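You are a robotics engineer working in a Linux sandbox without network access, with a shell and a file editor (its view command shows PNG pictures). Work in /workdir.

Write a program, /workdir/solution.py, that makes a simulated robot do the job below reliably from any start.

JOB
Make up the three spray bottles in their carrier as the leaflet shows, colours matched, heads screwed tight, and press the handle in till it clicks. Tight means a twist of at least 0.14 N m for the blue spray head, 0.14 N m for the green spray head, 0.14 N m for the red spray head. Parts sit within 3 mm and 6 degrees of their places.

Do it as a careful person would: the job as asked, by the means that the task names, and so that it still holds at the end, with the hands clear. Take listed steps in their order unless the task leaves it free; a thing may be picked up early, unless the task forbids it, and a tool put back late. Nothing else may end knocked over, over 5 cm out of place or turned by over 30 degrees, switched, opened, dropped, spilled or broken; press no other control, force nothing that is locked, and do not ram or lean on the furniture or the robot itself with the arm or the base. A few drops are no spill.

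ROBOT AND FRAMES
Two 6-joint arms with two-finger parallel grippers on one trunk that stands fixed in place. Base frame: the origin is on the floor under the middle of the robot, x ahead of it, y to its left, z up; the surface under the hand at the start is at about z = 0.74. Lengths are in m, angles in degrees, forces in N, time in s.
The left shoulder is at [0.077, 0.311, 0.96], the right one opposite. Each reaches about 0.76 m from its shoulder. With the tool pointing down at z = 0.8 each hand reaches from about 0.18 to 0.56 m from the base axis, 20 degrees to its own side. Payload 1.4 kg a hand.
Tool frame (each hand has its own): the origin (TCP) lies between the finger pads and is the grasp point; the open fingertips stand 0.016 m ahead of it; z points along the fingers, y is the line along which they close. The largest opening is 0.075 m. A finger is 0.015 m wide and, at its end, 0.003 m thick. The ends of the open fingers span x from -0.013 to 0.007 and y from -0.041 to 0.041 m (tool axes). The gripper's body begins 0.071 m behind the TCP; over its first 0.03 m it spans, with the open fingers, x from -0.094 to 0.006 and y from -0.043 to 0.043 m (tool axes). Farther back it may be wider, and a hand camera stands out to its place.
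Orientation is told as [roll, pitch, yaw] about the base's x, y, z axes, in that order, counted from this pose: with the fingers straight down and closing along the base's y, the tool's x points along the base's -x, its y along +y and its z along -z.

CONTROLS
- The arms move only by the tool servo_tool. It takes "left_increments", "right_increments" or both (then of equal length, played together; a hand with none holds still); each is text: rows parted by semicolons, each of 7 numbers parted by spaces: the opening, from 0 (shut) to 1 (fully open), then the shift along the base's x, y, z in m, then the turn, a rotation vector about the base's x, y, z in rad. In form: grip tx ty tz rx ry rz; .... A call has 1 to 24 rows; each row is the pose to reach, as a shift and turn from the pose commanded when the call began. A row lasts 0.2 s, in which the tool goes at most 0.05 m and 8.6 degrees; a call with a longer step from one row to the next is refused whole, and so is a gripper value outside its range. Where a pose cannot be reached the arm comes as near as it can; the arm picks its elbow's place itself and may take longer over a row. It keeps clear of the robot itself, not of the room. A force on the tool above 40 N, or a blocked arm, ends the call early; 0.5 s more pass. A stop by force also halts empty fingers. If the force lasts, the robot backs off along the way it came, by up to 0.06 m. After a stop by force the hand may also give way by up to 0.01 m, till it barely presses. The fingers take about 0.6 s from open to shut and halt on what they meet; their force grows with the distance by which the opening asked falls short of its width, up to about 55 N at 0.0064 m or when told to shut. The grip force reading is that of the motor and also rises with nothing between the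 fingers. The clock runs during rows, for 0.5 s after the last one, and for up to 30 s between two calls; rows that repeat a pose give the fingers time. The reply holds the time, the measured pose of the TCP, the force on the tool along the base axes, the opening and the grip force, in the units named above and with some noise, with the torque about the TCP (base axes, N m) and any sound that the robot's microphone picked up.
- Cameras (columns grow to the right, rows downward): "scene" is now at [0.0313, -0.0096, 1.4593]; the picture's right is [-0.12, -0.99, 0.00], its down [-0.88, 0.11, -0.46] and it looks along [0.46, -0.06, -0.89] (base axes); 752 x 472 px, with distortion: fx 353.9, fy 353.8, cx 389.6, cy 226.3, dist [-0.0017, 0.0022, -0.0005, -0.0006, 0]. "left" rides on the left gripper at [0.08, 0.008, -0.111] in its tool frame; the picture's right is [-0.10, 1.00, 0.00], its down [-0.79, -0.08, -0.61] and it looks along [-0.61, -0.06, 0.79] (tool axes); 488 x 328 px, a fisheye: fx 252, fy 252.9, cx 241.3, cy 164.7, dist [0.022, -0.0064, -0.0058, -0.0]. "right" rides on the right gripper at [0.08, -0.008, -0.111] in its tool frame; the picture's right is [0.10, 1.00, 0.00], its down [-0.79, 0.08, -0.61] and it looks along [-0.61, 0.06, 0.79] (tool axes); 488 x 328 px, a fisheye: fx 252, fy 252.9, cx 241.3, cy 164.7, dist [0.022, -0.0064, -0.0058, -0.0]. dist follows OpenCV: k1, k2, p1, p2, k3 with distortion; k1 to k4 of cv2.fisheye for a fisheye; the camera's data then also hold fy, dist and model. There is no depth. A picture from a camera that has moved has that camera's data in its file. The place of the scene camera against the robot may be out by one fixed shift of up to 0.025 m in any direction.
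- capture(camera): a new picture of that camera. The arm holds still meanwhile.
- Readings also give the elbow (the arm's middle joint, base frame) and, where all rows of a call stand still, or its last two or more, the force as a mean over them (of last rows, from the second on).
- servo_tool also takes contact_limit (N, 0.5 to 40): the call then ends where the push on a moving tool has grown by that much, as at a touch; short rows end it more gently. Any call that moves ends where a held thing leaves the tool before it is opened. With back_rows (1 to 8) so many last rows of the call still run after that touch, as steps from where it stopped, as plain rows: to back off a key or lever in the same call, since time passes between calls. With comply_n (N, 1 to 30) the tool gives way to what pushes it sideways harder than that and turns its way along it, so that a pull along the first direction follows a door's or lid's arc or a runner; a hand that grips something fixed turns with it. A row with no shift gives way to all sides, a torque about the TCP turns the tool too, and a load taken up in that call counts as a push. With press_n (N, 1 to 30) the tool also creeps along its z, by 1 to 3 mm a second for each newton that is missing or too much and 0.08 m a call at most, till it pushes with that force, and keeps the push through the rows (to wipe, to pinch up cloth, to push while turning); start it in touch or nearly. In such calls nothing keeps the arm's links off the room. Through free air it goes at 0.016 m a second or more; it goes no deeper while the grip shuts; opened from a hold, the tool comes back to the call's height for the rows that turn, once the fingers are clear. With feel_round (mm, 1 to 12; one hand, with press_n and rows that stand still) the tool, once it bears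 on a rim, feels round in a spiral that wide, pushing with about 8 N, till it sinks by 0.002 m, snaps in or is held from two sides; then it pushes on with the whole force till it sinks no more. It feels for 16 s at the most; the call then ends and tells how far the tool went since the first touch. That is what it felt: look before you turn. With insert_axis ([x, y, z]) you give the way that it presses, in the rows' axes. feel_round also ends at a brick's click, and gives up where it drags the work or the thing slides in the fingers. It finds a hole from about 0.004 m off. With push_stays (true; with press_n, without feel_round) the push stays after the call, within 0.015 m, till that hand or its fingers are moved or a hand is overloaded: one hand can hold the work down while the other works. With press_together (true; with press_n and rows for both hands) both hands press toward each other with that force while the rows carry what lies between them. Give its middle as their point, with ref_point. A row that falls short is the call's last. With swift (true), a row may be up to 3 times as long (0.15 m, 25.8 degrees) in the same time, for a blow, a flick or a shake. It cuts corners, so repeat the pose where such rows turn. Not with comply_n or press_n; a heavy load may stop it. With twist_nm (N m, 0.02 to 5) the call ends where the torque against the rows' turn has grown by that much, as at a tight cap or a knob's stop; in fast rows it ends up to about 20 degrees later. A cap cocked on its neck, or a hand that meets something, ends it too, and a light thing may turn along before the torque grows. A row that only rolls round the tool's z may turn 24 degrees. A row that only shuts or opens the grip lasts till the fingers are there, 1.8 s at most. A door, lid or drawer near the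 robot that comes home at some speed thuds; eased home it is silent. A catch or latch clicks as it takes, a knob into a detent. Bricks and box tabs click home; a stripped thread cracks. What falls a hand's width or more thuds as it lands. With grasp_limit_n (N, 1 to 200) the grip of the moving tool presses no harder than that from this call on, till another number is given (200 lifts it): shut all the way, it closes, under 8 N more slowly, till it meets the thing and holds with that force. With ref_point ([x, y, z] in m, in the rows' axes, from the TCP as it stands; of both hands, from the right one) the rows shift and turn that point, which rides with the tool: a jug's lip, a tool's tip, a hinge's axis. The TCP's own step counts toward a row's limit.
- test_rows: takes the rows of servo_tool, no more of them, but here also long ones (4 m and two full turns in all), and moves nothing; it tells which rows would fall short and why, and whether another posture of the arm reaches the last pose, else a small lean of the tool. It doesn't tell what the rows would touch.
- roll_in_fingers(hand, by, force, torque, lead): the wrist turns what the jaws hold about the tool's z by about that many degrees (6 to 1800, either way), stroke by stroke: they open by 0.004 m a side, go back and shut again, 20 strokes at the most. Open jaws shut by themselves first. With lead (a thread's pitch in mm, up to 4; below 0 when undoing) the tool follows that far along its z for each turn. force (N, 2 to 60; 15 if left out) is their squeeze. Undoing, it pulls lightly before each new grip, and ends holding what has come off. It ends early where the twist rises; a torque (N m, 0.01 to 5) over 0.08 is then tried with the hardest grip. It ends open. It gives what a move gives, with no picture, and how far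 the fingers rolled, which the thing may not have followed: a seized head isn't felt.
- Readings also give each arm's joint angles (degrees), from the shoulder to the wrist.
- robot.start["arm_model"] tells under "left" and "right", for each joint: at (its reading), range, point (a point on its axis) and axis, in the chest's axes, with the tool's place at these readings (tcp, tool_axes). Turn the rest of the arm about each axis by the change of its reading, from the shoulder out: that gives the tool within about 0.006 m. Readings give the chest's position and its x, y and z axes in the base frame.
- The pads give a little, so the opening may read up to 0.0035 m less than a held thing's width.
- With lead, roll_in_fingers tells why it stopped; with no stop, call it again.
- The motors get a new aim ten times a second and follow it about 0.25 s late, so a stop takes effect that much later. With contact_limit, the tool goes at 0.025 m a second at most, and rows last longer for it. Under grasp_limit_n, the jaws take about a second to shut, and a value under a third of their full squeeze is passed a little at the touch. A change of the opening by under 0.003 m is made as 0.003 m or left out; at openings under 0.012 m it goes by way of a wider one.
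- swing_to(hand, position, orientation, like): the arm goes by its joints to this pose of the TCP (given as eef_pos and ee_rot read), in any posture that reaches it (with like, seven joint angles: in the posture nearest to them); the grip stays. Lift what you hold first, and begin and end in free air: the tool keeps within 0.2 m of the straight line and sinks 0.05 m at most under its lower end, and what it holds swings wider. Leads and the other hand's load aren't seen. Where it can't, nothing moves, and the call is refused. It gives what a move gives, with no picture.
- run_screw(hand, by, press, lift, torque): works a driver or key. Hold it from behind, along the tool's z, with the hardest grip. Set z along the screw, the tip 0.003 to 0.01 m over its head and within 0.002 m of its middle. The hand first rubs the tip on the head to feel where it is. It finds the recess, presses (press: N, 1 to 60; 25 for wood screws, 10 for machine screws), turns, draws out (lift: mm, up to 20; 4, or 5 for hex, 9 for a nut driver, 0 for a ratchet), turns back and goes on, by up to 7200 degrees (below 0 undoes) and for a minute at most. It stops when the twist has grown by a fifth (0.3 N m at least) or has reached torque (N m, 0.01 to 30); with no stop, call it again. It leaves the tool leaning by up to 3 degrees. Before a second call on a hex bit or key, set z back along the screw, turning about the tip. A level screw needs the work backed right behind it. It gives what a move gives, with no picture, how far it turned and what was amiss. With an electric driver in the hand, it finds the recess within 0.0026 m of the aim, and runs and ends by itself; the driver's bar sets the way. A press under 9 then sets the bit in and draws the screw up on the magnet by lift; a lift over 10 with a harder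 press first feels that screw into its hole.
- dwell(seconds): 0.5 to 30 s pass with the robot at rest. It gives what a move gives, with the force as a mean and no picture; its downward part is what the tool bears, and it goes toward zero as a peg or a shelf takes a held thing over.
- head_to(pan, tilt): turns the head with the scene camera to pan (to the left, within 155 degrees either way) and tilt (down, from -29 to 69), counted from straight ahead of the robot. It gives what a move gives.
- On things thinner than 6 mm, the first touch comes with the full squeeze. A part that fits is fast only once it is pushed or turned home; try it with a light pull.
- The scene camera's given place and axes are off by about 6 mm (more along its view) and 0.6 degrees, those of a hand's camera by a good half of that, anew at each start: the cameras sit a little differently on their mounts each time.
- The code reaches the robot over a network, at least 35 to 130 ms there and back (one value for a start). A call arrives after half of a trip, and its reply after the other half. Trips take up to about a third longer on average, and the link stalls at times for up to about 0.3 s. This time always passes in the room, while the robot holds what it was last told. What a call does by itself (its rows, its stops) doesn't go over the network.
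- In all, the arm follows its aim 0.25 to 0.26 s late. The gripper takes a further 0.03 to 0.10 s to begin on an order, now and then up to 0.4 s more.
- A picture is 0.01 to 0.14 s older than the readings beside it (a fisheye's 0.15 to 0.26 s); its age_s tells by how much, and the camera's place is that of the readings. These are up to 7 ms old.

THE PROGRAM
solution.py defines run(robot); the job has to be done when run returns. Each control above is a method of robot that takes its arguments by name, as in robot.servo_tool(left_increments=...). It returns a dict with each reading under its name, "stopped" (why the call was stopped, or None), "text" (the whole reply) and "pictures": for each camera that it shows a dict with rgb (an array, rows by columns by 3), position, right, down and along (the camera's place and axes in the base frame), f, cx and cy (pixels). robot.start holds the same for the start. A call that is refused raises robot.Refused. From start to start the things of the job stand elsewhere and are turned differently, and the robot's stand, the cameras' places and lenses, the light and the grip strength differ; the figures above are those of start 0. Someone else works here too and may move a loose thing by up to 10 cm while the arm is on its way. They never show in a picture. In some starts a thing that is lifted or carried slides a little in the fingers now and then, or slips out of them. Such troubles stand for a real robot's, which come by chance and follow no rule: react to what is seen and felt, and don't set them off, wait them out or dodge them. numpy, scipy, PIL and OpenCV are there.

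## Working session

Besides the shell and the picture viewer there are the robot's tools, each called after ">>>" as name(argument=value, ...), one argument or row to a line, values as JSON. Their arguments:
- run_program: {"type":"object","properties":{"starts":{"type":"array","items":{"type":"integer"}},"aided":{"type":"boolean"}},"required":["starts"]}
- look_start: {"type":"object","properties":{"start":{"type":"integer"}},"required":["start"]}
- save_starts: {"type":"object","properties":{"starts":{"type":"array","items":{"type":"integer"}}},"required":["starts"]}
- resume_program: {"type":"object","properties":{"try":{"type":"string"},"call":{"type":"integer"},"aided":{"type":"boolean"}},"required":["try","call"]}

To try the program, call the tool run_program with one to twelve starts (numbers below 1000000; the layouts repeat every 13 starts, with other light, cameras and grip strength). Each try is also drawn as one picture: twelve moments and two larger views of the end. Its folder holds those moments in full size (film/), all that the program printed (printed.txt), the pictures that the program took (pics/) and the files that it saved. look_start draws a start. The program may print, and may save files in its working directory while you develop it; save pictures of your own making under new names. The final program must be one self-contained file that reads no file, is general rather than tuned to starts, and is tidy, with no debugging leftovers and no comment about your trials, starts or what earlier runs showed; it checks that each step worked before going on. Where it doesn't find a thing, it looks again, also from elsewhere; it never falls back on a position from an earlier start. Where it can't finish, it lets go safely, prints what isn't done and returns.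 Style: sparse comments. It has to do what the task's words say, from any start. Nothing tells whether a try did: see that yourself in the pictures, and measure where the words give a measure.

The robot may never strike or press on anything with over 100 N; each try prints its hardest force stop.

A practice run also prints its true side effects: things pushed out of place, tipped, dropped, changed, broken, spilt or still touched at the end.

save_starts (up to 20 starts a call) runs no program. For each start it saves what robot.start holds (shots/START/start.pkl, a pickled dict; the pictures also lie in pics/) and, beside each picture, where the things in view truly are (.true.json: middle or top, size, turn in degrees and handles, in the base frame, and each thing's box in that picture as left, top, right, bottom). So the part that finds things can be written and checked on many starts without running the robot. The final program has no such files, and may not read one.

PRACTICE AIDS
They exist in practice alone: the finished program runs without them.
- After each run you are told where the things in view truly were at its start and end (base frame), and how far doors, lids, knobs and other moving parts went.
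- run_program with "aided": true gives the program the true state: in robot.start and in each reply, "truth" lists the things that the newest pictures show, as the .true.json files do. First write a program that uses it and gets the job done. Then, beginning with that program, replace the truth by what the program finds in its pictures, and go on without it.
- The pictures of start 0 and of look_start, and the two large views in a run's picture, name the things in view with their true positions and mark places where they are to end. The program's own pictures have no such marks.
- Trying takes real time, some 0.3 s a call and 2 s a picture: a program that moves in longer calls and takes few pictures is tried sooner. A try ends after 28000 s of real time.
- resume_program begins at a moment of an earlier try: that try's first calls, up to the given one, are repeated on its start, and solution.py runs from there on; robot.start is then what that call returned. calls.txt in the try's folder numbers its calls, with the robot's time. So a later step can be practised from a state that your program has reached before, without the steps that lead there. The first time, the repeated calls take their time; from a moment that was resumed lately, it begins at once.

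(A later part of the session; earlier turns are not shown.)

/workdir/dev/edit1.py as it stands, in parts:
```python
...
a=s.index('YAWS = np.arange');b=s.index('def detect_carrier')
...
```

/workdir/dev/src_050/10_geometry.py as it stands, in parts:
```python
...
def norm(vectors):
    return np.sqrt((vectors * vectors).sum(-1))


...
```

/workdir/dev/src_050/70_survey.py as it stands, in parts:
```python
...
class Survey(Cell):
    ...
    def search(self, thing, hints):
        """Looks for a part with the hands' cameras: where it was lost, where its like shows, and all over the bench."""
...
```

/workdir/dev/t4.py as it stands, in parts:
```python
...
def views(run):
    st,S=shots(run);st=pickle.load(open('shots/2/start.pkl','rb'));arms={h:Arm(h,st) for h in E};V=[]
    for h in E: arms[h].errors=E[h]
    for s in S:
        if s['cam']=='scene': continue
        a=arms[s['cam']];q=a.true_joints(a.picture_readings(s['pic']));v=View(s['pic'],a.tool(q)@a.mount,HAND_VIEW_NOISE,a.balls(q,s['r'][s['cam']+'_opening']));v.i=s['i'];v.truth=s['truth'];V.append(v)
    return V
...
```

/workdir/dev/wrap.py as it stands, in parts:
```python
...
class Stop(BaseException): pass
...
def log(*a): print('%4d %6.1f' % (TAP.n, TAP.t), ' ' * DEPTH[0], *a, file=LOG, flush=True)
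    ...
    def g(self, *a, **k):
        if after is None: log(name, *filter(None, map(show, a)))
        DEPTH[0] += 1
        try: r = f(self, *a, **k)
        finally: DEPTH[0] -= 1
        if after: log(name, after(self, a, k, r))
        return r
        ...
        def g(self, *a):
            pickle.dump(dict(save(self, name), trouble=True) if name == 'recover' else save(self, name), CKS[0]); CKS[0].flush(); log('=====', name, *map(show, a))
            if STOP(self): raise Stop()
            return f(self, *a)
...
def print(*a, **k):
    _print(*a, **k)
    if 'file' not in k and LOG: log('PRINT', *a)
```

```bash
cd /workdir/runs/050_start81; sed -n '605,712p;877,931p' log.txt | cut -c1-200
```

```text
 554 1124.1  ===== advance green head green bottle
 554 1124.1  refresh
 556 1128.2  locate green head
 558 1132.2   look R [-14.   7.   7.]
 560 1137.6   look R [ -2. -12.  18.]
 560 1137.6    fit sight green head 0.80/282 [ 2.6 -2.2  3.9 -0.4  2.1  0.6]
 560 1137.6    fit sight green head 0.31/285 [-16.3   4.7   1.   13.1   7.3   6.9]
 560 1137.6    fit sight green head 0.31/282 [-18.6   5.1   2.   14.8   6.4  12.7]
 560 1137.6    fit sight green head 0.26/296 [ 7.7 -4.4 -2.3 -1.8  1.9 -7.3]
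 560 1137.6   sight 0.80/282 at [ 388.8 -222.7  768.4] lean 88
 560 1137.6   fit locate handle 0.56/205 [ 0.3 -2.2 -0.  -0.4  0.2 -1.5]
 560 1137.6  pick (6.7,R,280) w33 t-105{}
 560 1137.6  pick R green head 280 ()
 562 1144.1    fit confirm green head 0.84/429 [-0.9 -0.2  0.   0.4  0.5  0.4]
 563 1147.6    slide R miss [ 0.1  0.7  0.2 -0.1 -0.  -0.1] F [0.  0.1 0.2] CL
 564 1149.2    set_jaws (R,0,40) open 33.7
 564 1149.2   close_in (R,green head) w33 t-105 open 33.7
 565 1151.5   slide R miss [ 0.8  0.  -1.2 -0.1  0.3 -0.1] F [ 1.2  0.8 -0.8]  part [ 0.8 -0.  -1.2]
 566 1151.5   fit fitted green head 0.86/131 [-0.2 -0.2 -0.6  1.2 -0.2  0.3]
 566 1151.5  ===== advance green head green bottle
 566 1151.5  hand_over R 5
 570 1165.4   look L [-4. 16.  4.]
 571 1165.4   fit fitted green head 0.88/302 [-0.1  0.2  0.2  1.6  1.1  2.2]
 573 1168.1    fit confirm green head 0.88/428 [ 1.5 -0.7 -0.2 -0.4  0.1 -0.3]
 574 1171.4    slide L miss [ 1.1  0.  -0.3 -0.   0.3  0. ] F [0.1 0.5 0.7] CL
 575 1172.6    slide L miss [-0.6 -0.6  0.3  0.1 -0.1 -0.2] F [ 0.8 -0.1  0.3] 
 576 1174.4    set_jaws (L,0,40) open 24.8
 576 1174.4   close_in (L,green head) w24 t-50 open 24.8
 576 1174.4   let_go R 0.0477
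 577 1175.5    set_jaws (R,0.0477) open 47.5
 578 1178.1    withdraw R [-30.2   1.8 -50.1  -0.3  -0.5   0.2] F [ 0.2  0.2 -0.4]
 580 1181.7   fit fitted green head 0.56/60 [ 0.2 -0.9 -0.9  1.9  2.7 -1.4]
 580 1181.7   fit fitted green head 0.59/62 [-2.   0.6 -1.3  1.4  2.3 -0.7]
 580 1181.7   fit fitted green head 0.61/66 [ 2.   1.9  3.3 -3.9 -6.2  6.8]
 580 1181.7   fit fitted green head 0.69/102 [-4.1 -0.6 -6.2  0.3  5.3 -4. ]
 580 1181.7  ===== advance green head green bottle
 580 1181.7  hand_over L 194
 583 1197.0   look R [  1. -22.   3.]
 584 1197.0   fit fitted green head 0.58/178 [ 0.4 -5.1  3.2  9.8  2.7  4.5]
 584 1197.0   fit fitted green head 0.48/217 [ 1.  -7.1 -0.3  8.1  1.1  2.8]
 584 1197.0   fit fitted green head 0.80/174 [-1.6 -6.5  5.6 15.7 -0.7  6.2]
 584 1197.0  ===== advance green head green bottle
 584 1197.0  insert L green bottle
 588 1212.6   slide L miss [ 0.8 -1.   1.6 -0.6 -0.4  0.4] F [-0.8  2.5 -0. ]  part [ 1.2 -1.6  1.6]
 589 1213.8   slide L miss [-0.3 -0.5 -2.   0.3  0.1 -0.4] F [ 1.5 -2.9 -0. ]  part [-0.4 -0.2 -2. ]
 591 1218.7   look R [-11. -36.   5.]
 593 1220.6   look R [-12. -36.   5.]
 594 1220.6   fit fitted green head 0.77/178 [ 0.1  0.1 -1.  -0.2  0.3  0.2] | green bottle 0.67/156 [-1.6 -3.8  1.4 -0.2 -0.4  0. ]
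 595 1222.5   slide L miss [-0.4  0.5 -0.   0.1 -0.2  0.3] F [-0.  -0.1 -0.1]  part [-0.2  0.6 -0. ]
 596 1223.7   slide L miss [-0.5  0.6 -0.3  0.1  0.  -0. ] F [ 1.3 -2.  -0.1]  part [-0.5  0.7 -0.3]
 597 1224.9   slide L miss [ 0.4 -0.8  3.9 -0.1 -0.1 -0.1] F [-0.8  2.1 -0.1]  part [ 0.5 -0.9  3.9]
 598 1226.1   slide L miss [-0.1  0.1 -2.2 -0.3 -0.2 -0. ] F [ 1.2 -2.8  0.1]  part [ 0.  -0.2 -2.2]
 599 1227.3   slide L miss [ 0.1 -0.3  1.4  0.   0.   0.1] F [ 0.3 -0.8  0.1]  part [ 0.1 -0.3  1.4]
 600 1229.2   slide L miss [ 1.1  0.5  4.9  0.7 -1.  -0. ] F [-1.4  1.   3.5] CL part [2.1 1.1 4.8]
 601 1230.3   slide L miss [-1.   0.4 -3.8  0.1  0.8 -0.1] F [-0.4  0.8  0. ]  part [-1.7  0.5 -3.8]
 602 1231.5   slide L miss [ 0.2 -0.6 -2.5 -0.7  0.2  0.2] F [ 0.2 -0.7  0.2]  part [-0.1 -1.2 -2.5]
 603 1232.7   slide L miss [ 0.3 -0.2  0.7  0.2  0.  -0.1] F [ 0.  -0.3  0.1]  part [ 0.2 -0.   0.7]
 604 1234.6   slide L miss [ 0.7  1.3  5.5  0.5 -0.9  0.3] F [-0.4 -1.   3.2] CL part [1.6 1.8 5.5]
 605 1235.7   slide L miss [-1.5 -1.  -5.4  0.2  0.6 -0.4] F [ 0.8 -0.8 -0.1]  part [-2.1 -0.8 -5.4]
 606 1236.9   slide L miss [ 0.1 -0.4  1.2 -0.5  0.1 -0. ] F [-0.9  2.9 -0.3]  part [-0.1 -0.8  1.2]
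 607 1238.1   slide L miss [ 0.1 -0.1 -2.1  0.1  0.1 -0. ] F [ 0.5 -1.6  0.2]  part [ 0.  -0.  -2.1]
 608 1239.3   slide L miss [ 0.4  0.1  1.7 -0.  -0.1 -0. ] F [ 0.1 -0.  -0.3]  part [0.5 0.1 1.7]
 609 1240.5   slide L miss [ 0.1  0.5  0.9 -0.5 -0.3  0.5] F [ 0.  -0.5  0.3]  part [0.3 0.  0.9]
 610 1241.7   slide L miss [-0.3 -0.2 -1.2  0.6  0.6 -0.1] F [-1.1  2.6  0. ]  part [-0.9  0.4 -1.2]
 611 1243.5   slide L miss [ 1.2  1.4  4.8  0.6 -1.5  0.1] F [-0.3  0.1  2.4] CL part [2.6 1.9 4.8]
 612 1244.6   slide L miss [-1.6 -0.5 -5.4 -0.8  0.9 -0.1] F [ 1.  -1.9 -0.1]  part [-2.4 -1.3 -5.3]
 613 1245.8   slide L miss [ 0.  -0.7  0.9  0.   0.5  0.2] F [-1.4  2.7  0.2]  part [-0.4 -0.7  0.9]
 614 1247.0   slide L miss [ 0.6 -0.5  1.9  0.1 -0.2 -0. ] F [ 0.3 -0.7 -0.1]  part [ 0.7 -0.4  1.8]
 615 1248.2   slide L miss [-0.3  0.7 -2.7  0.2  0.1  0. ] F [ 1.1 -1.9 -0.2]  part [-0.5  0.9 -2.7]
 616 1249.4   slide L miss [-1.1  1.8 -1.9  0.1  0.1 -0.1] F [ 1.  -2.3  0. ]  part [-1.2  1.9 -1.9]
 617 1250.5   slide L miss [ 0.7 -0.6  1.3 -0.1  0.1 -0.3] F [ 1.4 -2.1  0. ]  part [ 0.6 -0.7  1.3]
 618 1252.3   slide L miss [ 1.7 -0.4  6.   0.1 -1.6  0.3] F [-0.7  0.5  1.9] CL part [ 3.2 -0.2  6. ]
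 619 1253.5   slide L miss [-0.8 -1.1 -3.1 -0.3  1.3 -0.2] F [-0.1  0.1 -0.3]  part [-2.  -1.3 -3. ]
 620 1255.3   slide L miss [-0.5  1.3 -2.2 -0.1  0.3  0.3] F [-0.1 -0.2  0. ]  part [-0.8  1.2 -2.2]
 620 1255.3  PRINT Trying again: the green head does not go in.
 620 1255.3  ===== recover
 620 1255.3  recover
 622 1256.4   refresh
 628 1272.9    look R [ -3. -20.   8.]
 630 1276.2    look R [-15. -14.   9.]
 630 1276.2    fit inspect carrier 0.76/560 [-0.7 -2.   1.5 -0.2 -0.2 -0.2] | blue bottle 0.67/225 [-0.  -2.8 -0.4 -1.   0.1 -0. ]
 630 1276.2   inspect [ -0.3   0.5   0.4   0.2  -0.4 129.8]
 630 1276.2  ===== advance green head green bottle
 630 1276.2  insert L green bottle
 635 1295.2   look R [-12. -36.   5.]
 637 1297.0   look R [-12. -36.   5.]
 639 1298.8   look R [-12. -36.   5.]
 640 1298.8   fit fitted green head 0.77/235 [-0.   0.2  0.2  0.4  0.1  0.1] | green bottle 0.61/202 [-0.1 -1.3 -1.2  0.3  0.3  0. ]
 641 1301.1   slide L miss [ 0.4  0.2  1.2 -0.1 -0.1  0. ] F [-0.1  0.4  0.4]  part [0.5 0.1 1.2]
 642 1302.2   slide L miss [-0.3  0.1 -1.   0.1  0.  -0. ] F [ 0.1 -0.3  0.2]  part [-0.3  0.1 -1. ]
 643 1303.4   slide L miss [-0.4  0.1 -0.7  0.   0.  -0. ] F [-0.4  1.5 -0.2]  part [-0.4  0.2 -0.7]
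 644 1304.6   slide L miss [ 0.  -0.6  2.   0.1  0.1 -0.1] F [-1.   3.2 -0. ]  part [-0.1 -0.5  2. ]
 645 1305.8   slide L miss [-0.2 -0.3  0.   0.1  0.   0. ] F [ 1.  -1.5  0.1]  part [-0.2 -0.3  0. ]
 646 1307.7   slide L miss [ 2.2  1.6  4.7  0.7 -1.6 -0. ] F [-1.6  0.9  3.5] CL part [3.7 2.3 4.7]
 647 1309.2   slide L miss [-1.4 -0.2 -3.6 -1.   1.2  0.2] F [-0.8  1.6  0.2]  part [-2.6 -1.2 -3.5]
 648 1310.4   slide L miss [-0.3 -0.2 -2.7  0.6  0.3 -0.4] F [ 1.4 -2.2 -0.1]  part [-0.6  0.4 -2.7]
 649 1311.6   slide L miss [ 0.2  1.1  1.1  0.  -0.3  0.2] F [ 0.8 -1.8  0.2]  part [0.5 1.1 1.1]
 650 1312.8   slide L miss [ 0.3 -0.5  1.1 -0.2 -0.1  0.1] F [-0.3  0.6 -0.1]  part [ 0.4 -0.6  1.1]
 651 1314.0   slide L miss [ 0.4 -0.6 -1.6 -0.3 -0.2 -0.1] F [ 0.9 -0.7 -0. ]  part [ 0.6 -0.9 -1.6]
 652 1315.1   slide L miss [ 0.  -0.6  3.   0.1  0.4 -0.2] F [-0.8  1.9 -0.1]  part [-0.4 -0.6  3. ]
 653 1316.9   slide L miss [ 1.9  1.4  4.6  0.6 -1.7  0.6] F [-0.9 -0.3  3.4] CL part [3.6 2.  4.6]
 654 1318.1   slide L miss [-1.6  0.6 -6.3  0.1  1.1 -0.2] F [-0.7  0.4  0.2]  part [-2.7  0.7 -6.2]
 655 1319.3   slide L miss [-1.3 -1.6  0.9 -0.3  0.2  0.2] F [-0.9  2.9  0.1]  part [-1.5 -1.9  0.9]
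 656 1320.5   slide L miss [ 0.5 -0.5 -2.1  0.2  0.  -0.2] F [ 0.9 -2.6 -0.2]  part [ 0.5 -0.3 -2.1]
 657 1321.7   slide L miss [-0.4  2.   0.8 -0.   0.   0. ] F [ 1.1 -2.6 -0. ]  part [-0.4  2.   0.8]
 658 1322.8   slide L miss [ 0.4 -1.   1.6 -0.4 -0.3  0.1] F [-0.6  1.4  0.2]  part [ 0.7 -1.4  1.6]
 659 1324.0   slide L miss [-0.6  0.4 -2.3  0.3  0.2 -0.1] F [ 1.  -2.2 -0.1]  part [-0.8  0.6 -2.3]
 660 1325.6   slide L miss [ 1.3  0.7  5.7  0.2 -1.1  0.1] F [-0.8  0.5  2.2] CL part [2.4 0.9 5.7]
 830 1562.3  PRINT Trying again: the green head does not go in.
 830 1562.3  ===== recover
 830 1562.3  recover
 832 1563.4   set_down L
 832 1563.4    put_down L
 837 1581.2     fit fitted green head 0.80/64 [-0.1 -1.1 -1.2 -2.   0.1  0.2]
 838 1583.5     slide L miss [ 1.9  0.7  1.   0.1 -0.1 -0.1] F [-0.9 -0.1  0.5] CL part [2.  0.8 1. ]
 839 1584.9     slide L miss [-0.6 -0.7  1.9 -0.5  0.   0.2] F [0.2 0.3 1.1] CL part [-0.6 -1.2  1.9]
 839 1584.9     let_go L
 840 1586.0      set_jaws (L,0.04) open 39.6
 841 1588.9      withdraw L [ 63.7   0.6 -79.3  -0.3  -0.1   0.2] F [ 0.1  0.1 -0.4]
 841 1588.9   refresh
 845 1597.9    look R [ -3. -20.   8.]
 847 1601.1    look R [-15. -14.   8.]
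 847 1601.1    fit inspect carrier 0.76/557 [ 0.1 -0.  -0.   0.  -0.  -0. ] | blue bottle 0.70/234 [ 0.1 -0.2 -0.1 -0.1 -0.1 -0.7]
 847 1601.1   inspect [ -0.2   0.7   0.4   0.2  -0.5 128.9]
 847 1601.1  ===== advance green head green bottle
 847 1601.1  refresh
 849 1604.9  locate green head
 851 1609.8   look L [-3. 13. 10.]
 854 1616.3   look L [-4. -9. 14.]
 854 1616.3    fit sight green head 0.87/308 [ 3.   3.  -0.7 -1.   0.3 -0.2]
 854 1616.3    fit sight green head 0.87/308 [ 0.4  1.   0.1  0.4 -0.   0.1]
 854 1616.3    fit sight green head 0.86/308 [0.4 1.1 0.1 0.5 0.1 0.1]
 854 1616.3    fit sight green head 0.87/308 [-1.6  2.3 -1.1 -4.1 -2.7  5. ]
 854 1616.3    fit sight green head 0.53/306 [ 1.9 -5.2 -5.2 -1.9  2.2 -1.7]
 854 1616.3   sight 0.87/308 at [383.7 219.3 781.6] lean 2
 854 1616.3  pick (0.471,L,38) w24 t40{}
 854 1616.3  pick L green head 38 ()
 857 1625.2    fit confirm green head 0.85/466 [-0.6 -0.2 -0.3 -0.1 -0.1  0.1]
 858 1628.5    slide L miss [ 0.5 -0.9  0.4 -0.1 -0.2  0.4] F [-0.1  0.1  0.6] CL
 859 1630.3    set_jaws (L,0,40) open 24.4
 859 1630.3   close_in (L,green head) w24 t40 open 24.4
 860 1632.7   slide L miss [-1.5 -0.3  0.5 -0.1  0.7  0.1] F [ 0.4  0.  -0.9]  part [-2.2 -0.4  0.5]
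 861 1632.7   fit fitted green head 0.70/128 [-0.5 -0.8  1.   0.6  0.5  0.8]
 861 1632.7  ===== advance green head green bottle
 861 1632.7  insert L green bottle
 866 1647.7   look R [ -1. -22.  -0.]
 868 1651.2   look R [-13. -17.  -3.]
 869 1651.2   fit fitted green head 0.67/414 [-0.9 -0.3  0.3  0.2  0.5 -0.4] | green bottle 0.60/220 [ 2.3  5.  -0.5 -0.   0.2  0. ]
 870 1653.3   slide L miss [ 1.2  0.2  1.4 -0.1 -0.2  0.3] F [-0.9  0.7 -0.5]  part [1.4 0.1 1.3]
 871 1654.5   slide L miss [-0.2 -0.5  0.1  0.   0.1  0.1] F [ 0.8 -0.8  0.6]  part [-0.3 -0.5  0.1]
 872 1655.6   slide L miss [-0.5  0.9 -2.7  0.3  0.  -0.2] F [ 0.8 -1.4 -0.3]  part [-0.6  1.2 -2.7]
 873 1656.8   slide L miss [ 0.7 -0.4  2.3 -0.3 -0.2  0. ] F [-1.3  1.6 -0.5]  part [ 0.8 -0.6  2.3]
 874 1658.0   slide L miss [-0.1 -0.2  0.3  0.2  0.1 -0. ] F [ 0.8 -1.1  0.4]  part [-0.2  0.   0.3]
 875 1659.9   slide L miss [-1.6 -0.3 -1.4  0.1  0.3 -0.1] F [ 0.7 -0.3  0.4] CL part [-1.9 -0.3 -1.4]
 876 1661.1    !! servo_tool {'stopped': "stopped in row 3 (left hand): the force on the tool changed by as much as was asked; the commanded pose now lies on the row's line, as far along as the tool g
 876 1661.1   slide L miss [ 1.2  0.8  2.   0.1 -0.4 -0.2] F [-0.6 -1.   5.9] CL part [1.6 0.9 2. ]
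 876 1661.1  let_go L
 877 1662.3   set_jaws (L,0.04) open 39.6
 878 1665.2   withdraw L [-61.9   0.6 -84.    0.   -0.   -0.3] F [-1.3  2.1 -1.2]
 880 1665.2   fit check_seated green head 0.76/219 [-1.  -0.8  1.  -1.5 -0.1 -0.2] | green bottle 0.59/67 [-1.6 -1.9 -0.1  0.6  0.1  0. ]
 880 1665.2   fit check_seated green head 0.77/219 [-2.2 -1.5  0.1 -1.5  0.3 -0.3] | green bottle 0.59/67 [-1.5 -2.  -0.1  0.7 -0.   0. ]
 880 1665.2  check_seated True [-0.7 -1.1  1.1  2.1  0.2 -0. ]
 880 1665.2  ===== screw_on green head
```

```bash
cd /workdir; cat dev/src/60_cell.py
```

```text
# ---------------------------------------------------------------- moving and looking

PARK = np.array([-50, -20, 108, 68, 90, -20.])
HEAD_AIM = (0, 56)
PEN = np.array([[-.21, -.38, 0], [.03, .38, .28]])  # the space over the board for carrying, in the bench's frame
STRAIN_LEFT = np.array([.7, 1, .7, 0, .6, .4])  # the share of a joint's load that a stop leaves in its command


def row_sizes(poses):
    """Each step between tool poses as a share of the longest step that a row may take."""
    turned = ((poses[1:, :3, :3] * poses[:-1, :3, :3]).sum((1, 2)) - 1) / 2
    return np.maximum(norm(np.diff(poses[:, :3, 3], axis=0)) / .05, np.arccos(np.clip(turned, -1, 1)) / (8.6 * DEG))


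class Cell:
    """The robot and what it knows of the things round it."""

    def __init__(self, robot):
        self.robot = robot
        self.arms = [Arm(side, robot.start) for side in ('left', 'right')]
        self.things = [Thing('trunk', 'fixture', TRUNK, pose=np.eye(4))]
        self.unseen = []  # room to keep out of while a part is sought
        self.scene_error, self.bench = np.eye(4), None
        self.heard = ''

    def other(self, arm):
        return self.arms[arm is self.arms[0]]

    def known(self, *skipped):
        return [t for t in self.things if t.pose is not None and t not in skipped]

    def holder(self, thing):
        return next((arm for arm in self.arms if arm.held is thing), None)

    def note(self, guess):
        guess.thing.move(guess.pose)
        arm = self.holder(guess.thing)
        if arm:
            arm.hold = inv(arm.pose) @ guess.pose

    def resting(self, *skipped):
        return self.known(*skipped, *(arm.held for arm in self.arms))

    def call(self, name, **options):
        try:
            reply = getattr(self.robot, name)(**options)
        except self.robot.Refused as refusal:
            raise Trouble(f'{name} was refused: {refusal}')
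        self.heard += str(reply.get('heard', ''))
        for arm in self.arms if 't' in reply else ():
            arm.update(reply)
            if arm.held:
                arm.held.pose = arm.pose @ arm.hold
        return reply

    def send(self, arm, aims, **options):
        """Plays joint aims (as readings), one a row. Returns why the arm stopped short, if it did."""
        aims = [arm.solve(arm.command, arm.base), *aims]
        if not np.isfinite(aims).all():
            raise Trouble(f'the {arm.side} hand cannot reach that far')
        sizes = row_sizes(arm.links(np.array(aims), arm.base)[5])
        aims = np.vstack([np.linspace(a, b, 2 + int(size * 1.03))[1:] for a, b, size in zip(aims, aims[1:], sizes)])
        poses = arm.links(aims, arm.base)[5]
        while len(poses):
            count = 24 if len(poses) <= 24 and row_sizes(poses).sum() < 19 else min(18, len(poses) - 6)
            part, poses = poses[:count], poses[count:]
            turns = Rotation.from_matrix(part[:, :3, :3] @ arm.command[:3, :3].T).as_rotvec()
            grips = np.full(len(part), min(1, arm.jaws / FULL_OPENING))
            rows = np.c_[grips, part[:, :3, 3] - arm.command[:3, 3], turns]
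            text = '; '.join(' '.join(f'{value:.5f}' for value in row) for row in rows)
            reply = self.call('servo_tool', **{arm.side + '_increments': text}, **options)
            arm.command = part[-1]
            stop = reply['stopped'] or next((key for key in reply if 'out of reach' in key), None)
            if stop:
                arm.command = read_pose(reply, arm.side)
                return stop
        return None

    def follow(self, arm, path, pace=1.0, rest=2, push=None, **options):
        """Runs along a path of joint values, leading each joint by its friction and by the give under a push.

        push is a downward force (N) and the point of the tool that bears it."""
        legs = [np.linspace(a, b, 2 + int(travel(a, b) / 2))[:-1] for a, b in zip(path, path[1:])]
        path = np.vstack([*legs, path[-1]])
        effort = np.maximum(row_sizes(arm.tool(path)) / .87, abs(np.diff(path, axis=0)).max(1) / 12)
        effort = np.r_[0, np.cumsum(effort + 1e-9)] / pace
        speeds = np.ones(1)
        while speeds.sum() < effort[-1]:
            rank = np.arange(len(speeds) + 1)
            speeds = np.minimum(1, np.minimum(.5 * (rank + 1), .3 * (len(rank) - rank)))
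        marks = np.cumsum(speeds) / speeds.sum() * effort[-1]
        steps = np.array([np.interp(marks, effort, column) for column in path.T]).T
        aims, last = [], path[0]
        for q in steps:
            moving = abs(q - last) > .04
            way = np.where(moving, np.sign(q - last), arm.way)
            arm.lag, arm.way, last = arm.lag + LEAD * (way - arm.way), way, np.where(moving, q, last)
            give = arm.levers(q, push[1])[:, 2] * push[0] * (1 / STIFFNESS + SAG) if push else 0
            aims.append(arm.readings_for(q) + arm.lag - give)
        stop = self.send(arm, aims + aims[-1:] * rest, **options)
        if stop:
            arm.lag, arm.way = np.zeros(6), np.zeros(6)
            if push:
                strain = arm.levers(arm.q, np.zeros(3)) @ np.r_[arm.force, arm.torque] / STIFFNESS * STRAIN_LEFT
                arm.command = arm.links(arm.readings - strain, arm.base)[5]
            return stop
        for q in path:
            arm.play = np.where(abs(q - path[-1]) > .5, np.sign(q - path[-1]) * PLAY, arm.play)
        if 'contact_limit' in options:
            arm.lag = np.clip(aims[-1] - arm.readings - arm.play, -1.2, 1.2)
        elif rest and not push:
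            arm.anchor()
        return None

    def gap_at(self, arm, q, opening, cap=.03):
        other = self.other(arm)
        balls, others = arm.balls(q, opening), other.balls(other.q, other.opening)
        if arm.held:
            balls = np.concatenate([balls, moved(arm.tool(q) @ arm.hold, skin_balls(arm.held))], -2)
        gap = clearance(balls, self.known(arm.held) + self.unseen, cap)
        near = (cdist(balls[:, ::5, :3].reshape(-1, 3), others[::4, :3]).reshape(len(q), -1) < .16).any(1)
        gap[near] = np.minimum(gap[near], separation(padded(balls[near]), padded(others)))
        return np.min([gap, *((travel(q, bad) - 4) * MM for bad in arm.refused[-3:])], 0)

    def route(self, arm, goal, width, margins=(.018, .007)):
        """A free way to these joint values; where it can, it keeps a held part low and over the board."""
        def gap_at(q):
            gap = self.gap_at(arm, q, width, margin + .002)
            if penned:
                poses = inv(self.bench) @ arm.tool(np.vstack([arm.q, goal, q])) @ arm.hold
                places = apply(poses, arm.held.shape.centre[None])[:, 0]
                low, high = np.minimum(PEN[0], places[:2].min(0) - .015), np.maximum(PEN[1], places[:2].max(0) + .03)
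                gap[((places < low) | (places > high))[2:].any(1)] = -1
            return gap

        attempts = [(margins[0], True)] * bool(arm.held) + [(margin, False) for margin in (*margins, margins[-1])]
        for margin, penned in attempts:
            path = find_route(arm, goal, gap_at, margin)
            if path is not None:
                return path
        return None

    def run_route(self, arm, path, opening, rest):
        if not arm.held:
            arm.jaws = opening
        arm.anchor()
        stop = self.follow(arm, path, .8 if arm.held else 1, rest)
        if stop:
            dense = np.vstack([np.linspace(a, b, 2 + int(travel(a, b))) for a, b in zip(path, path[1:])])
            arm.refused.append(dense[min(np.argmin(travel(dense, arm.q)) + 10, len(dense) - 1)])
            raise (OutOfBounds if 'out of reach' in stop else Trouble)(f'the {arm.side} arm stopped on its way: {stop}')

    def go(self, arm, goal, opening=FULL_OPENING, rest=4, **options):
        """Moves through free air to these joint values."""
        path = self.route(arm, goal, arm.opening if arm.held else max(opening, arm.opening), **options)
        if path is None:
            raise Trouble(f'the {arm.side} arm has no free way')
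        self.run_route(arm, path, opening, rest)

    def slide(self, arm, goal, pace=.3, **options):
        """Moves the tool in a straight line. Returns why it stopped short, if it did."""
        start = arm.pose
        change = twist_of(inv(start) @ goal)
        count = 2 + int(norm(change[:3]) / .01 + norm(change[3:]) / .06)
        path = arm.solve(np.array([start @ pose_of(change * part) for part in np.linspace(0, 1, count)]))
        if (arm.freedom(path[1:]) < min(-1.5, arm.freedom(path[0]))).any() or abs(np.diff(path, axis=0)).max() > 30:
            raise Trouble(f'the {arm.side} hand cannot reach that far')
        return self.follow(arm, path, pace, **options)

    def settle(self, arm, goal, point=None, tolerance=.0005):
        """Brings the tool to a pose, and with care a point (base frame) that is to ride with it."""
        point = goal[:3, 3] if point is None else point
        local = apply(inv(goal), point)
        for attempt in range(5):
            miss = point - apply(arm.pose, local)[0]
            if attempt > 1 and norm(miss) > .007:
                raise Trouble(f'the {arm.side} arm is held up')
            turned = norm(twist_of(inv(arm.pose) @ goal)[3:]) / DEG
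            if norm(miss * [1, 1, .4]) < tolerance and turned < .9:
                break
            stop = self.slide(arm, goal if turned > .7 else shift(*miss) @ arm.pose)
            if stop:
                raise Trouble(f'the {arm.side} hand met something: {stop}')

    def tow(self, arm, pull):
        """Pulls a load along in short steps, each making up for the give of the joints, and then relaxes."""
        path = arm.solve(shift(*np.outer(pull, np.linspace(0, 1, 2 + int(norm(pull) / .012)))) @ arm.pose)
        for step in zip(path, path[1:]):
            if self.follow(arm, np.array(step), .3, rest=0) or norm(arm.force) > 14:
                break
            arm.lag += .7 * (step[1] - arm.q)
        arm.lag, arm.way = np.zeros(6), np.zeros(6)
        self.follow(arm, np.array([arm.q] * 2))

    def withdraw(self, arm, tool):
        """Draws the hand back from a pose, along the straight way that leaves it most room."""
        ways = grid((.05, .035, .02, 0), (0, .02, .045), (0, -.03, .03), (0, -15, 15))
        back, up, aside, pitch = ways[:, :, None] * np.linspace(.15, 1, 9)
        paths = arm.solve(shift(z=up) @ tool @ shift(aside, 0, -back) @ ry(pitch))
        good = (arm.freedom(paths) > min(1, arm.freedom(arm.q))).all(1) & (abs(paths - arm.q) < 45).all((1, 2))
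        if good.any():
            gaps = self.gap_at(arm, paths[good].reshape(-1, 6), arm.opening, .02).reshape(-1, 9)
            detour = norm((ways.T - [.05, 0, 0, 0]) * [1, 1, 1, .002])[good]
            best = np.argmax(np.minimum(gaps.min(1), .005) * 4 + gaps.mean(1) + gaps[:, -1] - .06 * detour)
            arm.anchor()
            self.follow(arm, np.vstack([arm.q, paths[good][best]]), .4, 3)

    def set_jaws(self, arm, opening, force=None):
        arm.jaws = opening
        options = {} if force is None else {'grasp_limit_n': force}
        self.send(arm, [arm.solve(arm.command, arm.base)] * (4 if force else 2), **options)

    def park(self, *arms):
        """Takes arms out of the way; one that holds a part waits over its own end of the board if it can."""
        for arm in arms:
            goal = PARK
            if arm.held:
                depth, across, tilt = grid((-.15, -.08), np.array([.2, .26, .32]) * np.sign(arm.base[1]), (0, 30))
                places = apply(self.bench, np.c_[depth, across, depth * 0 + .24])
                q = arm.solve(shift(*places.T) @ rz(bearing(places - arm.base)) @ ry(-tilt) @ DOWN)
                q = q[arm.freedom(q) > 8]
                goal = [PARK, *q[self.gap_at(arm, q, arm.opening) > .025]][-1] if len(q) else PARK
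            if travel(arm.q, goal) > 8:
                self.go(arm, goal, arm.jaws, rest=0)

    def snap(self, arm=None):
        """A view from a hand's camera, or from the scene camera."""
        name = arm.side if arm else 'scene'
        picture = self.call('capture', camera=name)['pictures'][name]
        balls = np.vstack([each.balls(each.q, each.opening) for each in self.arms])
        if arm:
            return View(picture, arm.pose @ arm.mount, HAND_VIEW_NOISE, balls)
        return View(picture, self.scene_error @ picture_pose(picture), SCENE_VIEW_NOISE, balls)

    def look(self, arm, points, seen=(), skipped=(), avoid=(), nearest=0):
        """The view of these points that adds most to the views seen; the arm keeps clear of the balls to avoid."""
        middle, other = points.mean(0), self.other(arm)
        q = viewpoints(arm, middle, [far for far in (.17, .22, .29, .38, .5) if far >= nearest])
        eyes = (arm.tool(q) @ arm.mount)[:, :3, 3]
        scene, balls = [(t.shape, t.pose) for t in self.known(*skipped)], other.balls(other.q, other.opening)
        share = np.mean([in_sight(point, eyes, scene, balls) for point in points], 0)
        known = 3 * np.eye(3) + sum(told(view.pose[:3, 3] - middle) for view in seen)
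        cost = travel(q, arm.q) / 300 - np.log(np.linalg.det(known + told(eyes - middle) * share[:, None, None] ** 2))
        cost[share <= .3 * share.max(initial=0)] = np.inf
        width, failures = arm.opening if arm.held else FULL_OPENING, 0
        for some in np.array_split(cheapest(cost, 400), 20):
            some = some[self.gap_at(arm, q[some], width) > .022] if len(some) else some
            for goal in q[some]:
                if all(separation(arm.balls(goal, width), keep) > .025 for keep in avoid) and failures < 4:
                    path = self.route(arm, goal, width)
                    failures += path is None
                    if path is not None:
                        try:
                            self.run_route(arm, path, FULL_OPENING, 4)
                            return self.snap(arm)
                        except OutOfBounds:
                            failures += 1
        return None
```

```bash
cd /workdir/runs/050_start75; grep -n "PRINT" log.txt | cut -c1-150; n=$(grep -n "cannot reach that far" log.txt | cut -d: -f1); sed -n "$((n-12)),$((n+2))p" log.txt | cut -c1-190;  n=$(grep -n "is not seen" log.txt | head -1| cut -d: -f1); sed -n "$((n-22)),$((n+75))p" log.txt | cut -c1-190
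```

```text
620: 587 1193.1  PRINT Trying again: the left hand cannot reach that far.
783: 749 1542.9  PRINT Trying again: the green bottle is not seen where it should be.
793: 757 1562.1  PRINT Trying again: the green bottle is not seen where it should be.
803: 765 1581.3  PRINT Trying again: the green bottle is not seen where it should be.
996: 955 1979.6  PRINT Done.
997: 955 1979.6  PRINT 955 calls, t 1980, real 4441, cpu 144
 575 1167.2    slide L miss [-0.3  0.1 -0.7 -0.1 -0.1 -0.1] F [ 0.2 -0.7  0.1] 
 576 1169.2    set_jaws (L,0,40) open 24.7
 576 1169.2   close_in (L,red head) w24 t70 open 24.7
 576 1169.2   let_go R 0.0471
 577 1170.5    set_jaws (R,0.0471) open 46.8
 578 1173.3    withdraw R [-31.1  -0.5 -50.1   0.2 -14.7  -0.4] F [ 0.2  0.3 -0.8]
 580 1176.8   fit fitted red head 0.70/149 [-0.2  0.2  0.9  1.3 -2.1  1.8]
 580 1176.8  ===== advance red head red bottle
 580 1176.8  insert L red bottle
 584 1191.2   look R [ -9. -27.   7.]
 586 1193.1   look R [ -9. -27.   7.]
 587 1193.1   fit fitted red head 0.74/334 [ 1.2 -0.3 -0.1 -0.3 -3.9 -0.3] | red bottle 0.60/179 [-1.4  1.7 -1.3 -1.4  0.6 -0. ]
 587 1193.1  PRINT Trying again: the left hand cannot reach that far.
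 587 1193.1  ===== recover
 587 1193.1  recover
 729 1481.8   close_in (R,green head) w33 t-90 open 32.9
 730 1484.3   slide R miss [-0.9 -0.2  0.1 -0.2  0.1 -0.1] F [ 0.3 -0.1 -0.9]  part [-0.9 -0.2  0.1]
 731 1484.3   fit fitted green head 0.88/168 [ 0.9 -1.   1.3  0.5 -0.9 -1.9]
 731 1484.3  ===== advance green head green bottle
 731 1484.3  hand_over R 5
 735 1514.2   look L [-1. 15.  8.]
 736 1514.2   fit fitted green head 0.85/293 [ 1.   1.2 -0.9 -0.4 -0.6  0.4]
 738 1517.1    fit confirm green head 0.85/409 [ 0.2 -0.3  0.5 -0.1  0.  -0. ]
 739 1520.3    slide L miss [ 0.  -0.7  2.3 -0.1 -0.1  0. ] F [0.2 0.5 0.7] CL
 740 1521.5    slide L miss [-1.1  0.2 -1.7  0.3  0.3 -0.4] F [-0.6  0.4  0.1] 
 741 1522.8    slide L miss [-0.5  0.4 -0.9 -0.1  0.  -0. ] F [-0.  -0.5 -1.2] 
 742 1524.6    set_jaws (L,0,40) open 24.7
 742 1524.6   close_in (L,green head) w24 t-50 open 24.7
 742 1524.6   let_go R 0.0469
 743 1525.8    set_jaws (R,0.0469) open 46.8
 744 1528.2    withdraw R [  1.3  -0.8 -50.3   0.2  -0.2   0.2] F [ 0.8  0.5 -0.6]
 746 1532.0   fit fitted green head 0.73/59 [-1.2 -0.9 -1.2  0.5  1.9 -2.3]
 746 1532.0  ===== advance green head green bottle
 746 1532.0  insert L green bottle
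 748 1542.9   look R NONE
 748 1542.9   look R NONE
 749 1542.9   fit fitted green head 0.78/66 [ 0.4  0.1 -0.2  0.3  0.2 -0.3] | green bottle 0.00/0 [0. 0. 0. 0. 0. 0.]
 749 1542.9  PRINT Trying again: the green bottle is not seen where it should be.
 749 1542.9  ===== recover
 749 1542.9  recover
 751 1544.5   refresh
 754 1552.1  ===== advance green head green bottle
 754 1552.1  insert L green bottle
 756 1562.1   look R NONE
 756 1562.1   look R NONE
 756 1562.1   look R NONE
 757 1562.1   fit fitted green head 0.79/67 [ 0.2 -0.   0.   0.2  0.5 -0.3] | green bottle 0.00/0 [0. 0. 0. 0. 0. 0.]
 757 1562.1  PRINT Trying again: the green bottle is not seen where it should be.
 757 1562.1  ===== recover
 757 1562.1  recover
 759 1563.7   refresh
 762 1570.9  ===== advance green head green bottle
 762 1570.9  insert L green bottle
 764 1581.3   look R NONE
 764 1581.3   look R NONE
 764 1581.3   look R NONE
 765 1581.3   fit fitted green head 0.78/66 [ 0.4  0.  -0.1  0.2 -0.  -0.2] | green bottle 0.00/0 [0. 0. 0. 0. 0. 0.]
 765 1581.3  PRINT Trying again: the green bottle is not seen where it should be.
 765 1581.3  ===== recover
 765 1581.3  recover
 767 1582.9   set_down L
 767 1582.9    put_down L
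 771 1595.0     fit fitted green head 0.80/65 [-0.   0.1 -0.2  0.6 -0.5 -0.2]
 772 1597.5     slide L miss [ 0.4 -0.4  0.1 -0.2  0.3  0.3] F [-0.9 -0.2  0.5] CL part [ 0.1 -0.5  0.1]
 773 1599.0     slide L miss [ 0.5 -0.4  1.1 -0.3 -0.3 -0.2] F [-1.1  0.4  1. ] CL part [ 0.8 -0.6  1.1]
 773 1599.0     let_go L
 774 1600.2      set_jaws (L,0.04) open 39.6
 775 1603.1      withdraw L [ 64.7  -0.2 -80.1  -0.2  -0.1  -0.3] F [ 0.4 -0.1 -0.7]
 775 1603.1   refresh
 777 1606.7  ===== advance green head green bottle
 777 1606.7  refresh
 778 1606.7  locate green head
 781 1613.7   look L [ 8. 13.  7.]
 784 1620.8   look L [-5. -4. 16.]
 784 1620.8    fit sight green head 0.85/319 [ 2.7  0.1 -1.  -1.2  1.4 -0.4]
 784 1620.8    fit sight green head 0.83/322 [-0.8 -1.3 -2.4 -2.6  1.7 -0.2]
 784 1620.8    fit sight green head 0.31/289 [ -5.3 -10.4  -3.8  -4.5  -2.4   1.5]
 784 1620.8    fit sight green head 0.38/294 [ -4.7 -16.1  -7.1 -21.   -0.    3.9]
 784 1620.8    fit sight green head 0.35/82 [-1.  -1.4 -0.9 -0.5 -0.3  0.3]
 784 1620.8   sight 0.85/319 at [352.5  51.1 780.4] lean 2
 784 1620.8  pick (0.369,R,12) w24 t20{}
 784 1620.8  pick R green head 12 ()
 787 1631.7    fit confirm green head 0.88/459 [ 0.6  2.4  1.7  1.1 -0.4  0.2]
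 788 1633.0    slide R miss [-0.4  0.4 -0.1  0.  -0.2  0.2] F [ 0.9  0.6 -0.2] 
 789 1636.2    slide R miss [ 0.5 -0.9 -0.3 -0.  -0.2 -0.5] F [-0.8 -1.3  0.3] CL
 790 1638.0    set_jaws (R,0,40) open 24.5
 790 1638.0   close_in (R,green head) w24 t20 open 24.5
 791 1640.4   slide R miss [ 0.1  0.4 -0.8 -0.2  0.2  0.1] F [ 0.6 -0.  -1. ]  part [-0.2  0.2 -0.8]
 792 1640.4   fit fitted green head 0.85/126 [-1.1  0.1  1.2 -0.   0.6  2. ]
 792 1640.4  ===== advance green head green bottle
 792 1640.4  insert R green bottle
 794 1646.6   slide R miss [ 2.3  0.4  0.9  0.3 -0.3  0.2] F [-0.2 -0.1 -0.4]  part [2.6 0.7 0.9]
 795 1647.8   slide R miss [-1.  -0.3 -1.2 -0.1  0.2 -0.1] F [1.6 0.5 0.1]  part [-1.2 -0.4 -1.2]
 797 1653.2   look L [-11.  19.  -1.]
 799 1657.6   look L [ 0. 22. -0.]
 800 1657.6   fit fitted green head 0.68/339 [-0.1 -0.1  0.1  0.4 -0.3  0.2] | green bottle 0.65/268 [-0.   4.  -0.2  1.5 -0.6  0. ]
 801 1659.8   slide R miss [ 0.4  0.4  1.2 -0.2 -0.  -0.2] F [-0.1  0.4 -0.2]  part [0.4 0.2 1.2]
 802 1661.0   slide R miss [ 0.   0.1 -1.  -0.   0.1  0. ] F [-0.4  0.1 -0.4]  part [-0.1  0.1 -1. ]
 803 1662.8   slide R miss [ 0.6 -0.1 -0.3 -0.   0.2  0. ] F [-0.5 -0.2  0.1] CL part [ 0.4 -0.2 -0.3]
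 804 1664.0    !! servo_tool {'stopped': "stopped in row 2 (right hand): the force on the tool changed by as much as was asked; the commanded pose now lies on the row's line, as far along as
 804 1664.0   slide R miss [-0.6 -0.2  2.5 -0.2  0.1  0. ] F [-0.6 -1.3 -0.4] CL part [-0.7 -0.4  2.5]
 804 1664.0  let_go R
 805 1665.2   set_jaws (R,0.04) open 39.6
 806 1668.1   withdraw R [-14.9   1.3 -90.3  -0.2   0.2  -0. ] F [-1.5 -0.5 -0.7]
 808 1668.1   fit check_seated green head 0.76/192 [-1.3 -1.9  1.9  1.7 -0.6 -0. ] | green bottle 0.52/114 [-0.4 -0.8  0.9  0.3 -0.5  0. ]
 808 1668.1   fit check_seated green head 0.75/195 [-0.7 -1.9  0.6  1.6 -0.7 -0. ] | green bottle 0.52/114 [-0.5 -0.9  1.   0.4 -0.4  0. ]
 808 1668.1  check_seated True [ 0.   0.2  0.7  0.4 -1.4  0. ]
 808 1668.1  ===== screw_on green head
 811 1676.3   fit confirm green head 0.90/103 [-0.1  0.5  0.5 -0.   0.  -0.4]
 812 1679.6   slide R miss [-0.2 -0.2 -0.7 -0.  -0.2 -0. ] F [-0.1 -0.1  0.4] CL
 813 1681.2   set_jaws (R,0,200) open 24.7
 813 1681.2  close_in (R,green head) w24 t0 open 24.7
 816 1691.8  stroke (R,-160,6) False {}
```

```bash
cd /workdir/dev; cat > z1.py <<'EOF'
import re,glob,sys,numpy as np
rows=[]
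for f in sorted(sum((glob.glob(f'/workdir/runs/{r}_start*/log.txt') for r in sys.argv[1:]),[])):
    L=open(f).read().split('\n');g={};thing=None
    for i,l in enumerate(L):
        m=re.search(r'close_in \((.),(.*?)\) (w\d+ t-?\d+)',l)
        if m: g[m[1]]=m[3]
        m=re.search(r'===== advance (\w+ \w+|handle)',l)
        if m: thing=m[1]
        m=re.search(r'  insert (.) ',l)
        if m:
            j=i+1;views=[];pecks=0;res='ok'
            while j<len(L) and '=====' not in L[j]:
                v=re.search(r'look . (NONE|\[(.*)\])',L[j])
                if v and not pecks: views.append(v[2] and np.array(v[2].split(),float))
                if 'slide' in L[j] and ' CL' in L[j]: pecks+=1
                if 'Trying again' in L[j]: res=L[j].split('again: ')[1][:40]
                j+=1
            V=[v for v in views if v is not None]
            U=[v/np.linalg.norm(v) for v in V]
            ang=max([np.degrees(np.arccos(np.clip(a@b,-1,1))) for a in U for b in U],default=-1)
            rows.append((f.split('/')[3],thing,m[1],g[m[1]],len(V),ang,min([np.linalg.norm(v) for v in V],default=99),pecks,res))
for kind in ('bottle','ring','tube','head','handle'):
    R=[r for r in rows if kind in r[1]]
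    print(kind,len(R),'first peck',sum(r[7]<=2 and r[8]=='ok' for r in R),'ok',sum(r[8]=='ok' for r in R))
    for r in R:
        if (r[5]<15 or r[7]>3 or r[8]!='ok') and r[0]!='046_start48': print('   %s %s %s %s n%d ang %.0f d %.0f pecks %d %s'%r)
EOF
python z1.py 050 049 | cut -c1-130
```

```text
bottle 76 first peck 60 ok 72
   049_start60 green bottle L w25 t60 n0 ang -1 d 99 pecks 0 the left arm stopped on its way: stopped
   049_start62 green bottle L w25 t60 n1 ang 0 d 22 pecks 2 ok
   049_start64 blue bottle L w25 t70 n2 ang 34 d 29 pecks 4 the blue bottle does not go in.
   049_start65 green bottle L w25 t20 n1 ang 0 d 29 pecks 2 ok
   049_start65 blue bottle L w25 t10 n0 ang -1 d 99 pecks 2 ok
   049_start67 red bottle L w25 t20 n1 ang 0 d 28 pecks 2 ok
   049_start68 green bottle R w52 t-45 n2 ang 5 d 38 pecks 2 ok
   049_start68 blue bottle L w25 t0 n1 ang 0 d 29 pecks 2 ok
   049_start69 blue bottle R w25 t70 n2 ang 1 d 28 pecks 2 ok
   049_start74 blue bottle L w25 t60 n2 ang 31 d 29 pecks 4 the blue bottle does not go in.
   050_start72 green bottle R w25 t-10 n2 ang 1 d 37 pecks 0 the green bottle has turned in the finge
   050_start75 green bottle L w25 t60 n2 ang 0 d 22 pecks 2 ok
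   050_start81 green bottle R w52 t-45 n2 ang 1 d 38 pecks 2 ok
   050_start81 blue bottle L w25 t0 n1 ang 0 d 29 pecks 2 ok
   050_start82 blue bottle R w25 t70 n2 ang 22 d 29 pecks 4 ok
ring 75 first peck 70 ok 72
   049_start62 blue ring R w39 t130 n0 ang -1 d 99 pecks 2 ok
   049_start63 red ring L w39 t-40 n2 ang 0 d 38 pecks 2 ok
   049_start63 green ring L w39 t-30 n2 ang 0 d 38 pecks 2 ok
   049_start65 green ring R w39 t140 n0 ang -1 d 99 pecks 2 ok
   049_start67 green ring L w39 t-30 n2 ang 0 d 29 pecks 2 ok
   049_start68 green ring R w39 t160 n0 ang -1 d 99 pecks 2 ok
   049_start68 blue ring L w39 t-20 n0 ang -1 d 99 pecks 0 the left arm stopped on its way: stopped
   049_start68 blue ring L w39 t-30 n2 ang 0 d 37 pecks 2 ok
   049_start71 red ring R w39 t-30 n2 ang 0 d 29 pecks 2 ok
   050_start35 green ring R w39 t30 n2 ang 30 d 29 pecks 0 the green ring has turned in the fingers
   050_start90 red ring L w39 t50 n2 ang 20 d 22 pecks 0 the red ring has turned in the fingers.
tube 91 first peck 71 ok 74
   049_start64 dip tube L w12 t50 n4 ang 60 d 22 pecks 6 the dip tube 3 does not go in.
   049_start64 dip tube L w12 t50 n4 ang 64 d 22 pecks 26 the dip tube 3 does not go in.
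   049_start64 dip tube L w12 t50 n6 ang 61 d 22 pecks 22 the dip tube 3 does not go in.
   049_start64 dip tube L w12 t80 n2 ang 42 d 21 pecks 8 the dip tube 3 does not go in.
   049_start64 dip tube L w12 t80 n4 ang 78 d 22 pecks 21 the dip tube 3 does not go in.
   049_start64 dip tube L w12 t80 n4 ang 74 d 21 pecks 0 the left hand cannot reach that far.
   049_start64 dip tube L w12 t80 n6 ang 69 d 22 pecks 4 ok
   049_start64 dip tube L w12 t80 n6 ang 60 d 22 pecks 8 the dip tube 3 does not go in.
   049_start64 dip tube L w12 t80 n2 ang 49 d 22 pecks 13 the left arm is held up.
   049_start64 dip tube L w12 t80 n4 ang 63 d 22 pecks 13 the left arm is held up.
   049_start64 dip tube L w12 t80 n4 ang 58 d 22 pecks 4 the left arm is held up.
   049_start64 dip tube L w12 t80 n0 ang -1 d 99 pecks 0 the left arm is held up.
   049_start64 dip tube L w12 t80 n2 ang 60 d 22 pecks 8 the dip tube 3 does not go in.
   049_start64 dip tube L w12 t80 n6 ang 80 d 22 pecks 26 the dip tube 3 does not go in.
   049_start64 dip tube L w12 t80 n6 ang 76 d 22 pecks 26 the dip tube 3 does not go in.
   049_start64 dip tube L w12 t80 n4 ang 58 d 21 pecks 4 the dip tube 3 does not go in.
   049_start64 dip tube L w12 t80 n6 ang 55 d 22 pecks 25 the dip tube 3 does not go in.
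   049_start64 dip tube L w12 t80 n4 ang 58 d 22 pecks 21 the dip tube 3 does not go in.
   049_start64 dip tube L w12 t80 n4 ang 40 d 22 pecks 6 ok
   050_start77 dip tube R w12 t60 n2 ang 0 d 22 pecks 2 ok
head 87 first peck 66 ok 69
   049_start61 red head R w24 t60 n2 ang 0 d 22 pecks 2 ok
   049_start62 blue head R w33 t-45 n4 ang 0 d 38 pecks 4 the blue head does not go in.
   049_start62 blue head R w33 t-45 n2 ang 0 d 38 pecks 11 ok
   049_start62 red head L w24 t80 n4 ang 1 d 29 pecks 2 ok
   049_start62 green head R w33 t-75 n2 ang 0 d 38 pecks 2 ok
   049_start63 green head L w24 t30 n2 ang 0 d 22 pecks 2 ok
   049_start64 blue head R w33 t-45 n6 ang 60 d 29 pecks 4 the blue head does not go in.
   049_start64 green head L w24 t40 n2 ang 0 d 29 pecks 0 the green bottle is not seen where it sh
   049_start64 green head L w24 t40 n4 ang 17 d 29 pecks 0 the left arm is held up.
   049_start64 green head L w24 t40 n2 ang 33 d 29 pecks 0 the left arm is held up.
   049_start64 green head L w24 t20 n2 ang 2 d 29 pecks 0 the green bottle is not seen where it sh
   049_start64 green head L w24 t20 n2 ang 1 d 28 pecks 0 the left arm is held up.
   049_start64 green head L w24 t20 n2 ang 0 d 29 pecks 0 the left arm is held up.
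   049_start64 red head L w24 t50 n2 ang 56 d 22 pecks 0 the red bottle is not seen where it shou
   049_start65 blue head L w24 t-30 n2 ang 15 d 29 pecks 2 ok
   049_start65 red head R w33 t-60 n2 ang 0 d 22 pecks 2 ok
   049_start66 blue head R w33 t-60 n2 ang 0 d 29 pecks 2 ok
   049_start67 red head R w33 t-60 n2 ang 0 d 29 pecks 2 ok
   049_start68 green head L w24 t-50 n2 ang 0 d 38 pecks 2 ok
   049_start68 blue head R w33 t-60 n4 ang 0 d 29 pecks 2 ok
   049_start69 green head R w33 t-45 n2 ang 2 d 28 pecks 2 ok
   049_start71 red head L w24 t30 n2 ang 0 d 22 pecks 2 ok
   050_start70 red head R w33 t-60 n4 ang 1 d 38 pecks 4 the red head does not go in.
   050_start75 blue head R w33 t-45 n2 ang 2 d 38 pecks 5 ok
   050_start75 red head L w24 t70 n2 ang 0 d 29 pecks 0 the left hand cannot reach that far.
   050_start75 red head L w24 t70 n3 ang 4 d 22 pecks 2 ok
   050_start75 green head L w24 t-50 n0 ang -1 d 99 pecks 0 the green bottle is not seen where it sh
   050_start75 green head L w24 t-50 n0 ang -1 d 99 pecks 0 the green bottle is not seen where it sh
   050_start75 green head L w24 t-50 n0 ang -1 d 99 pecks 0 the green bottle is not seen where it sh
   050_start81 green head L w24 t-50 n2 ang 1 d 38 pecks 4 the green head does not go in.
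   050_start81 green head L w24 t-50 n3 ang 0 d 38 pecks 13 the green head does not go in.
   050_start81 green head L w24 t-50 n3 ang 0 d 38 pecks 13 the green head does not go in.
   050_start81 blue head R w33 t-45 n0 ang -1 d 99 pecks 0 the right arm stopped on its way: stoppe
handle 22 first peck 20 ok 22
   049_start63 handle carrier R w21 t30 n2 ang 0 d 29 pecks 2 ok
   049_start65 handle carrier R w21 t21 n2 ang 15 d 29 pecks 2 ok
   049_start66 handle carrier R w21 t47 n2 ang 1 d 38 pecks 2 ok
   050_start70 handle carrier R w21 t21 n4 ang 14 d 29 pecks 2 ok
```

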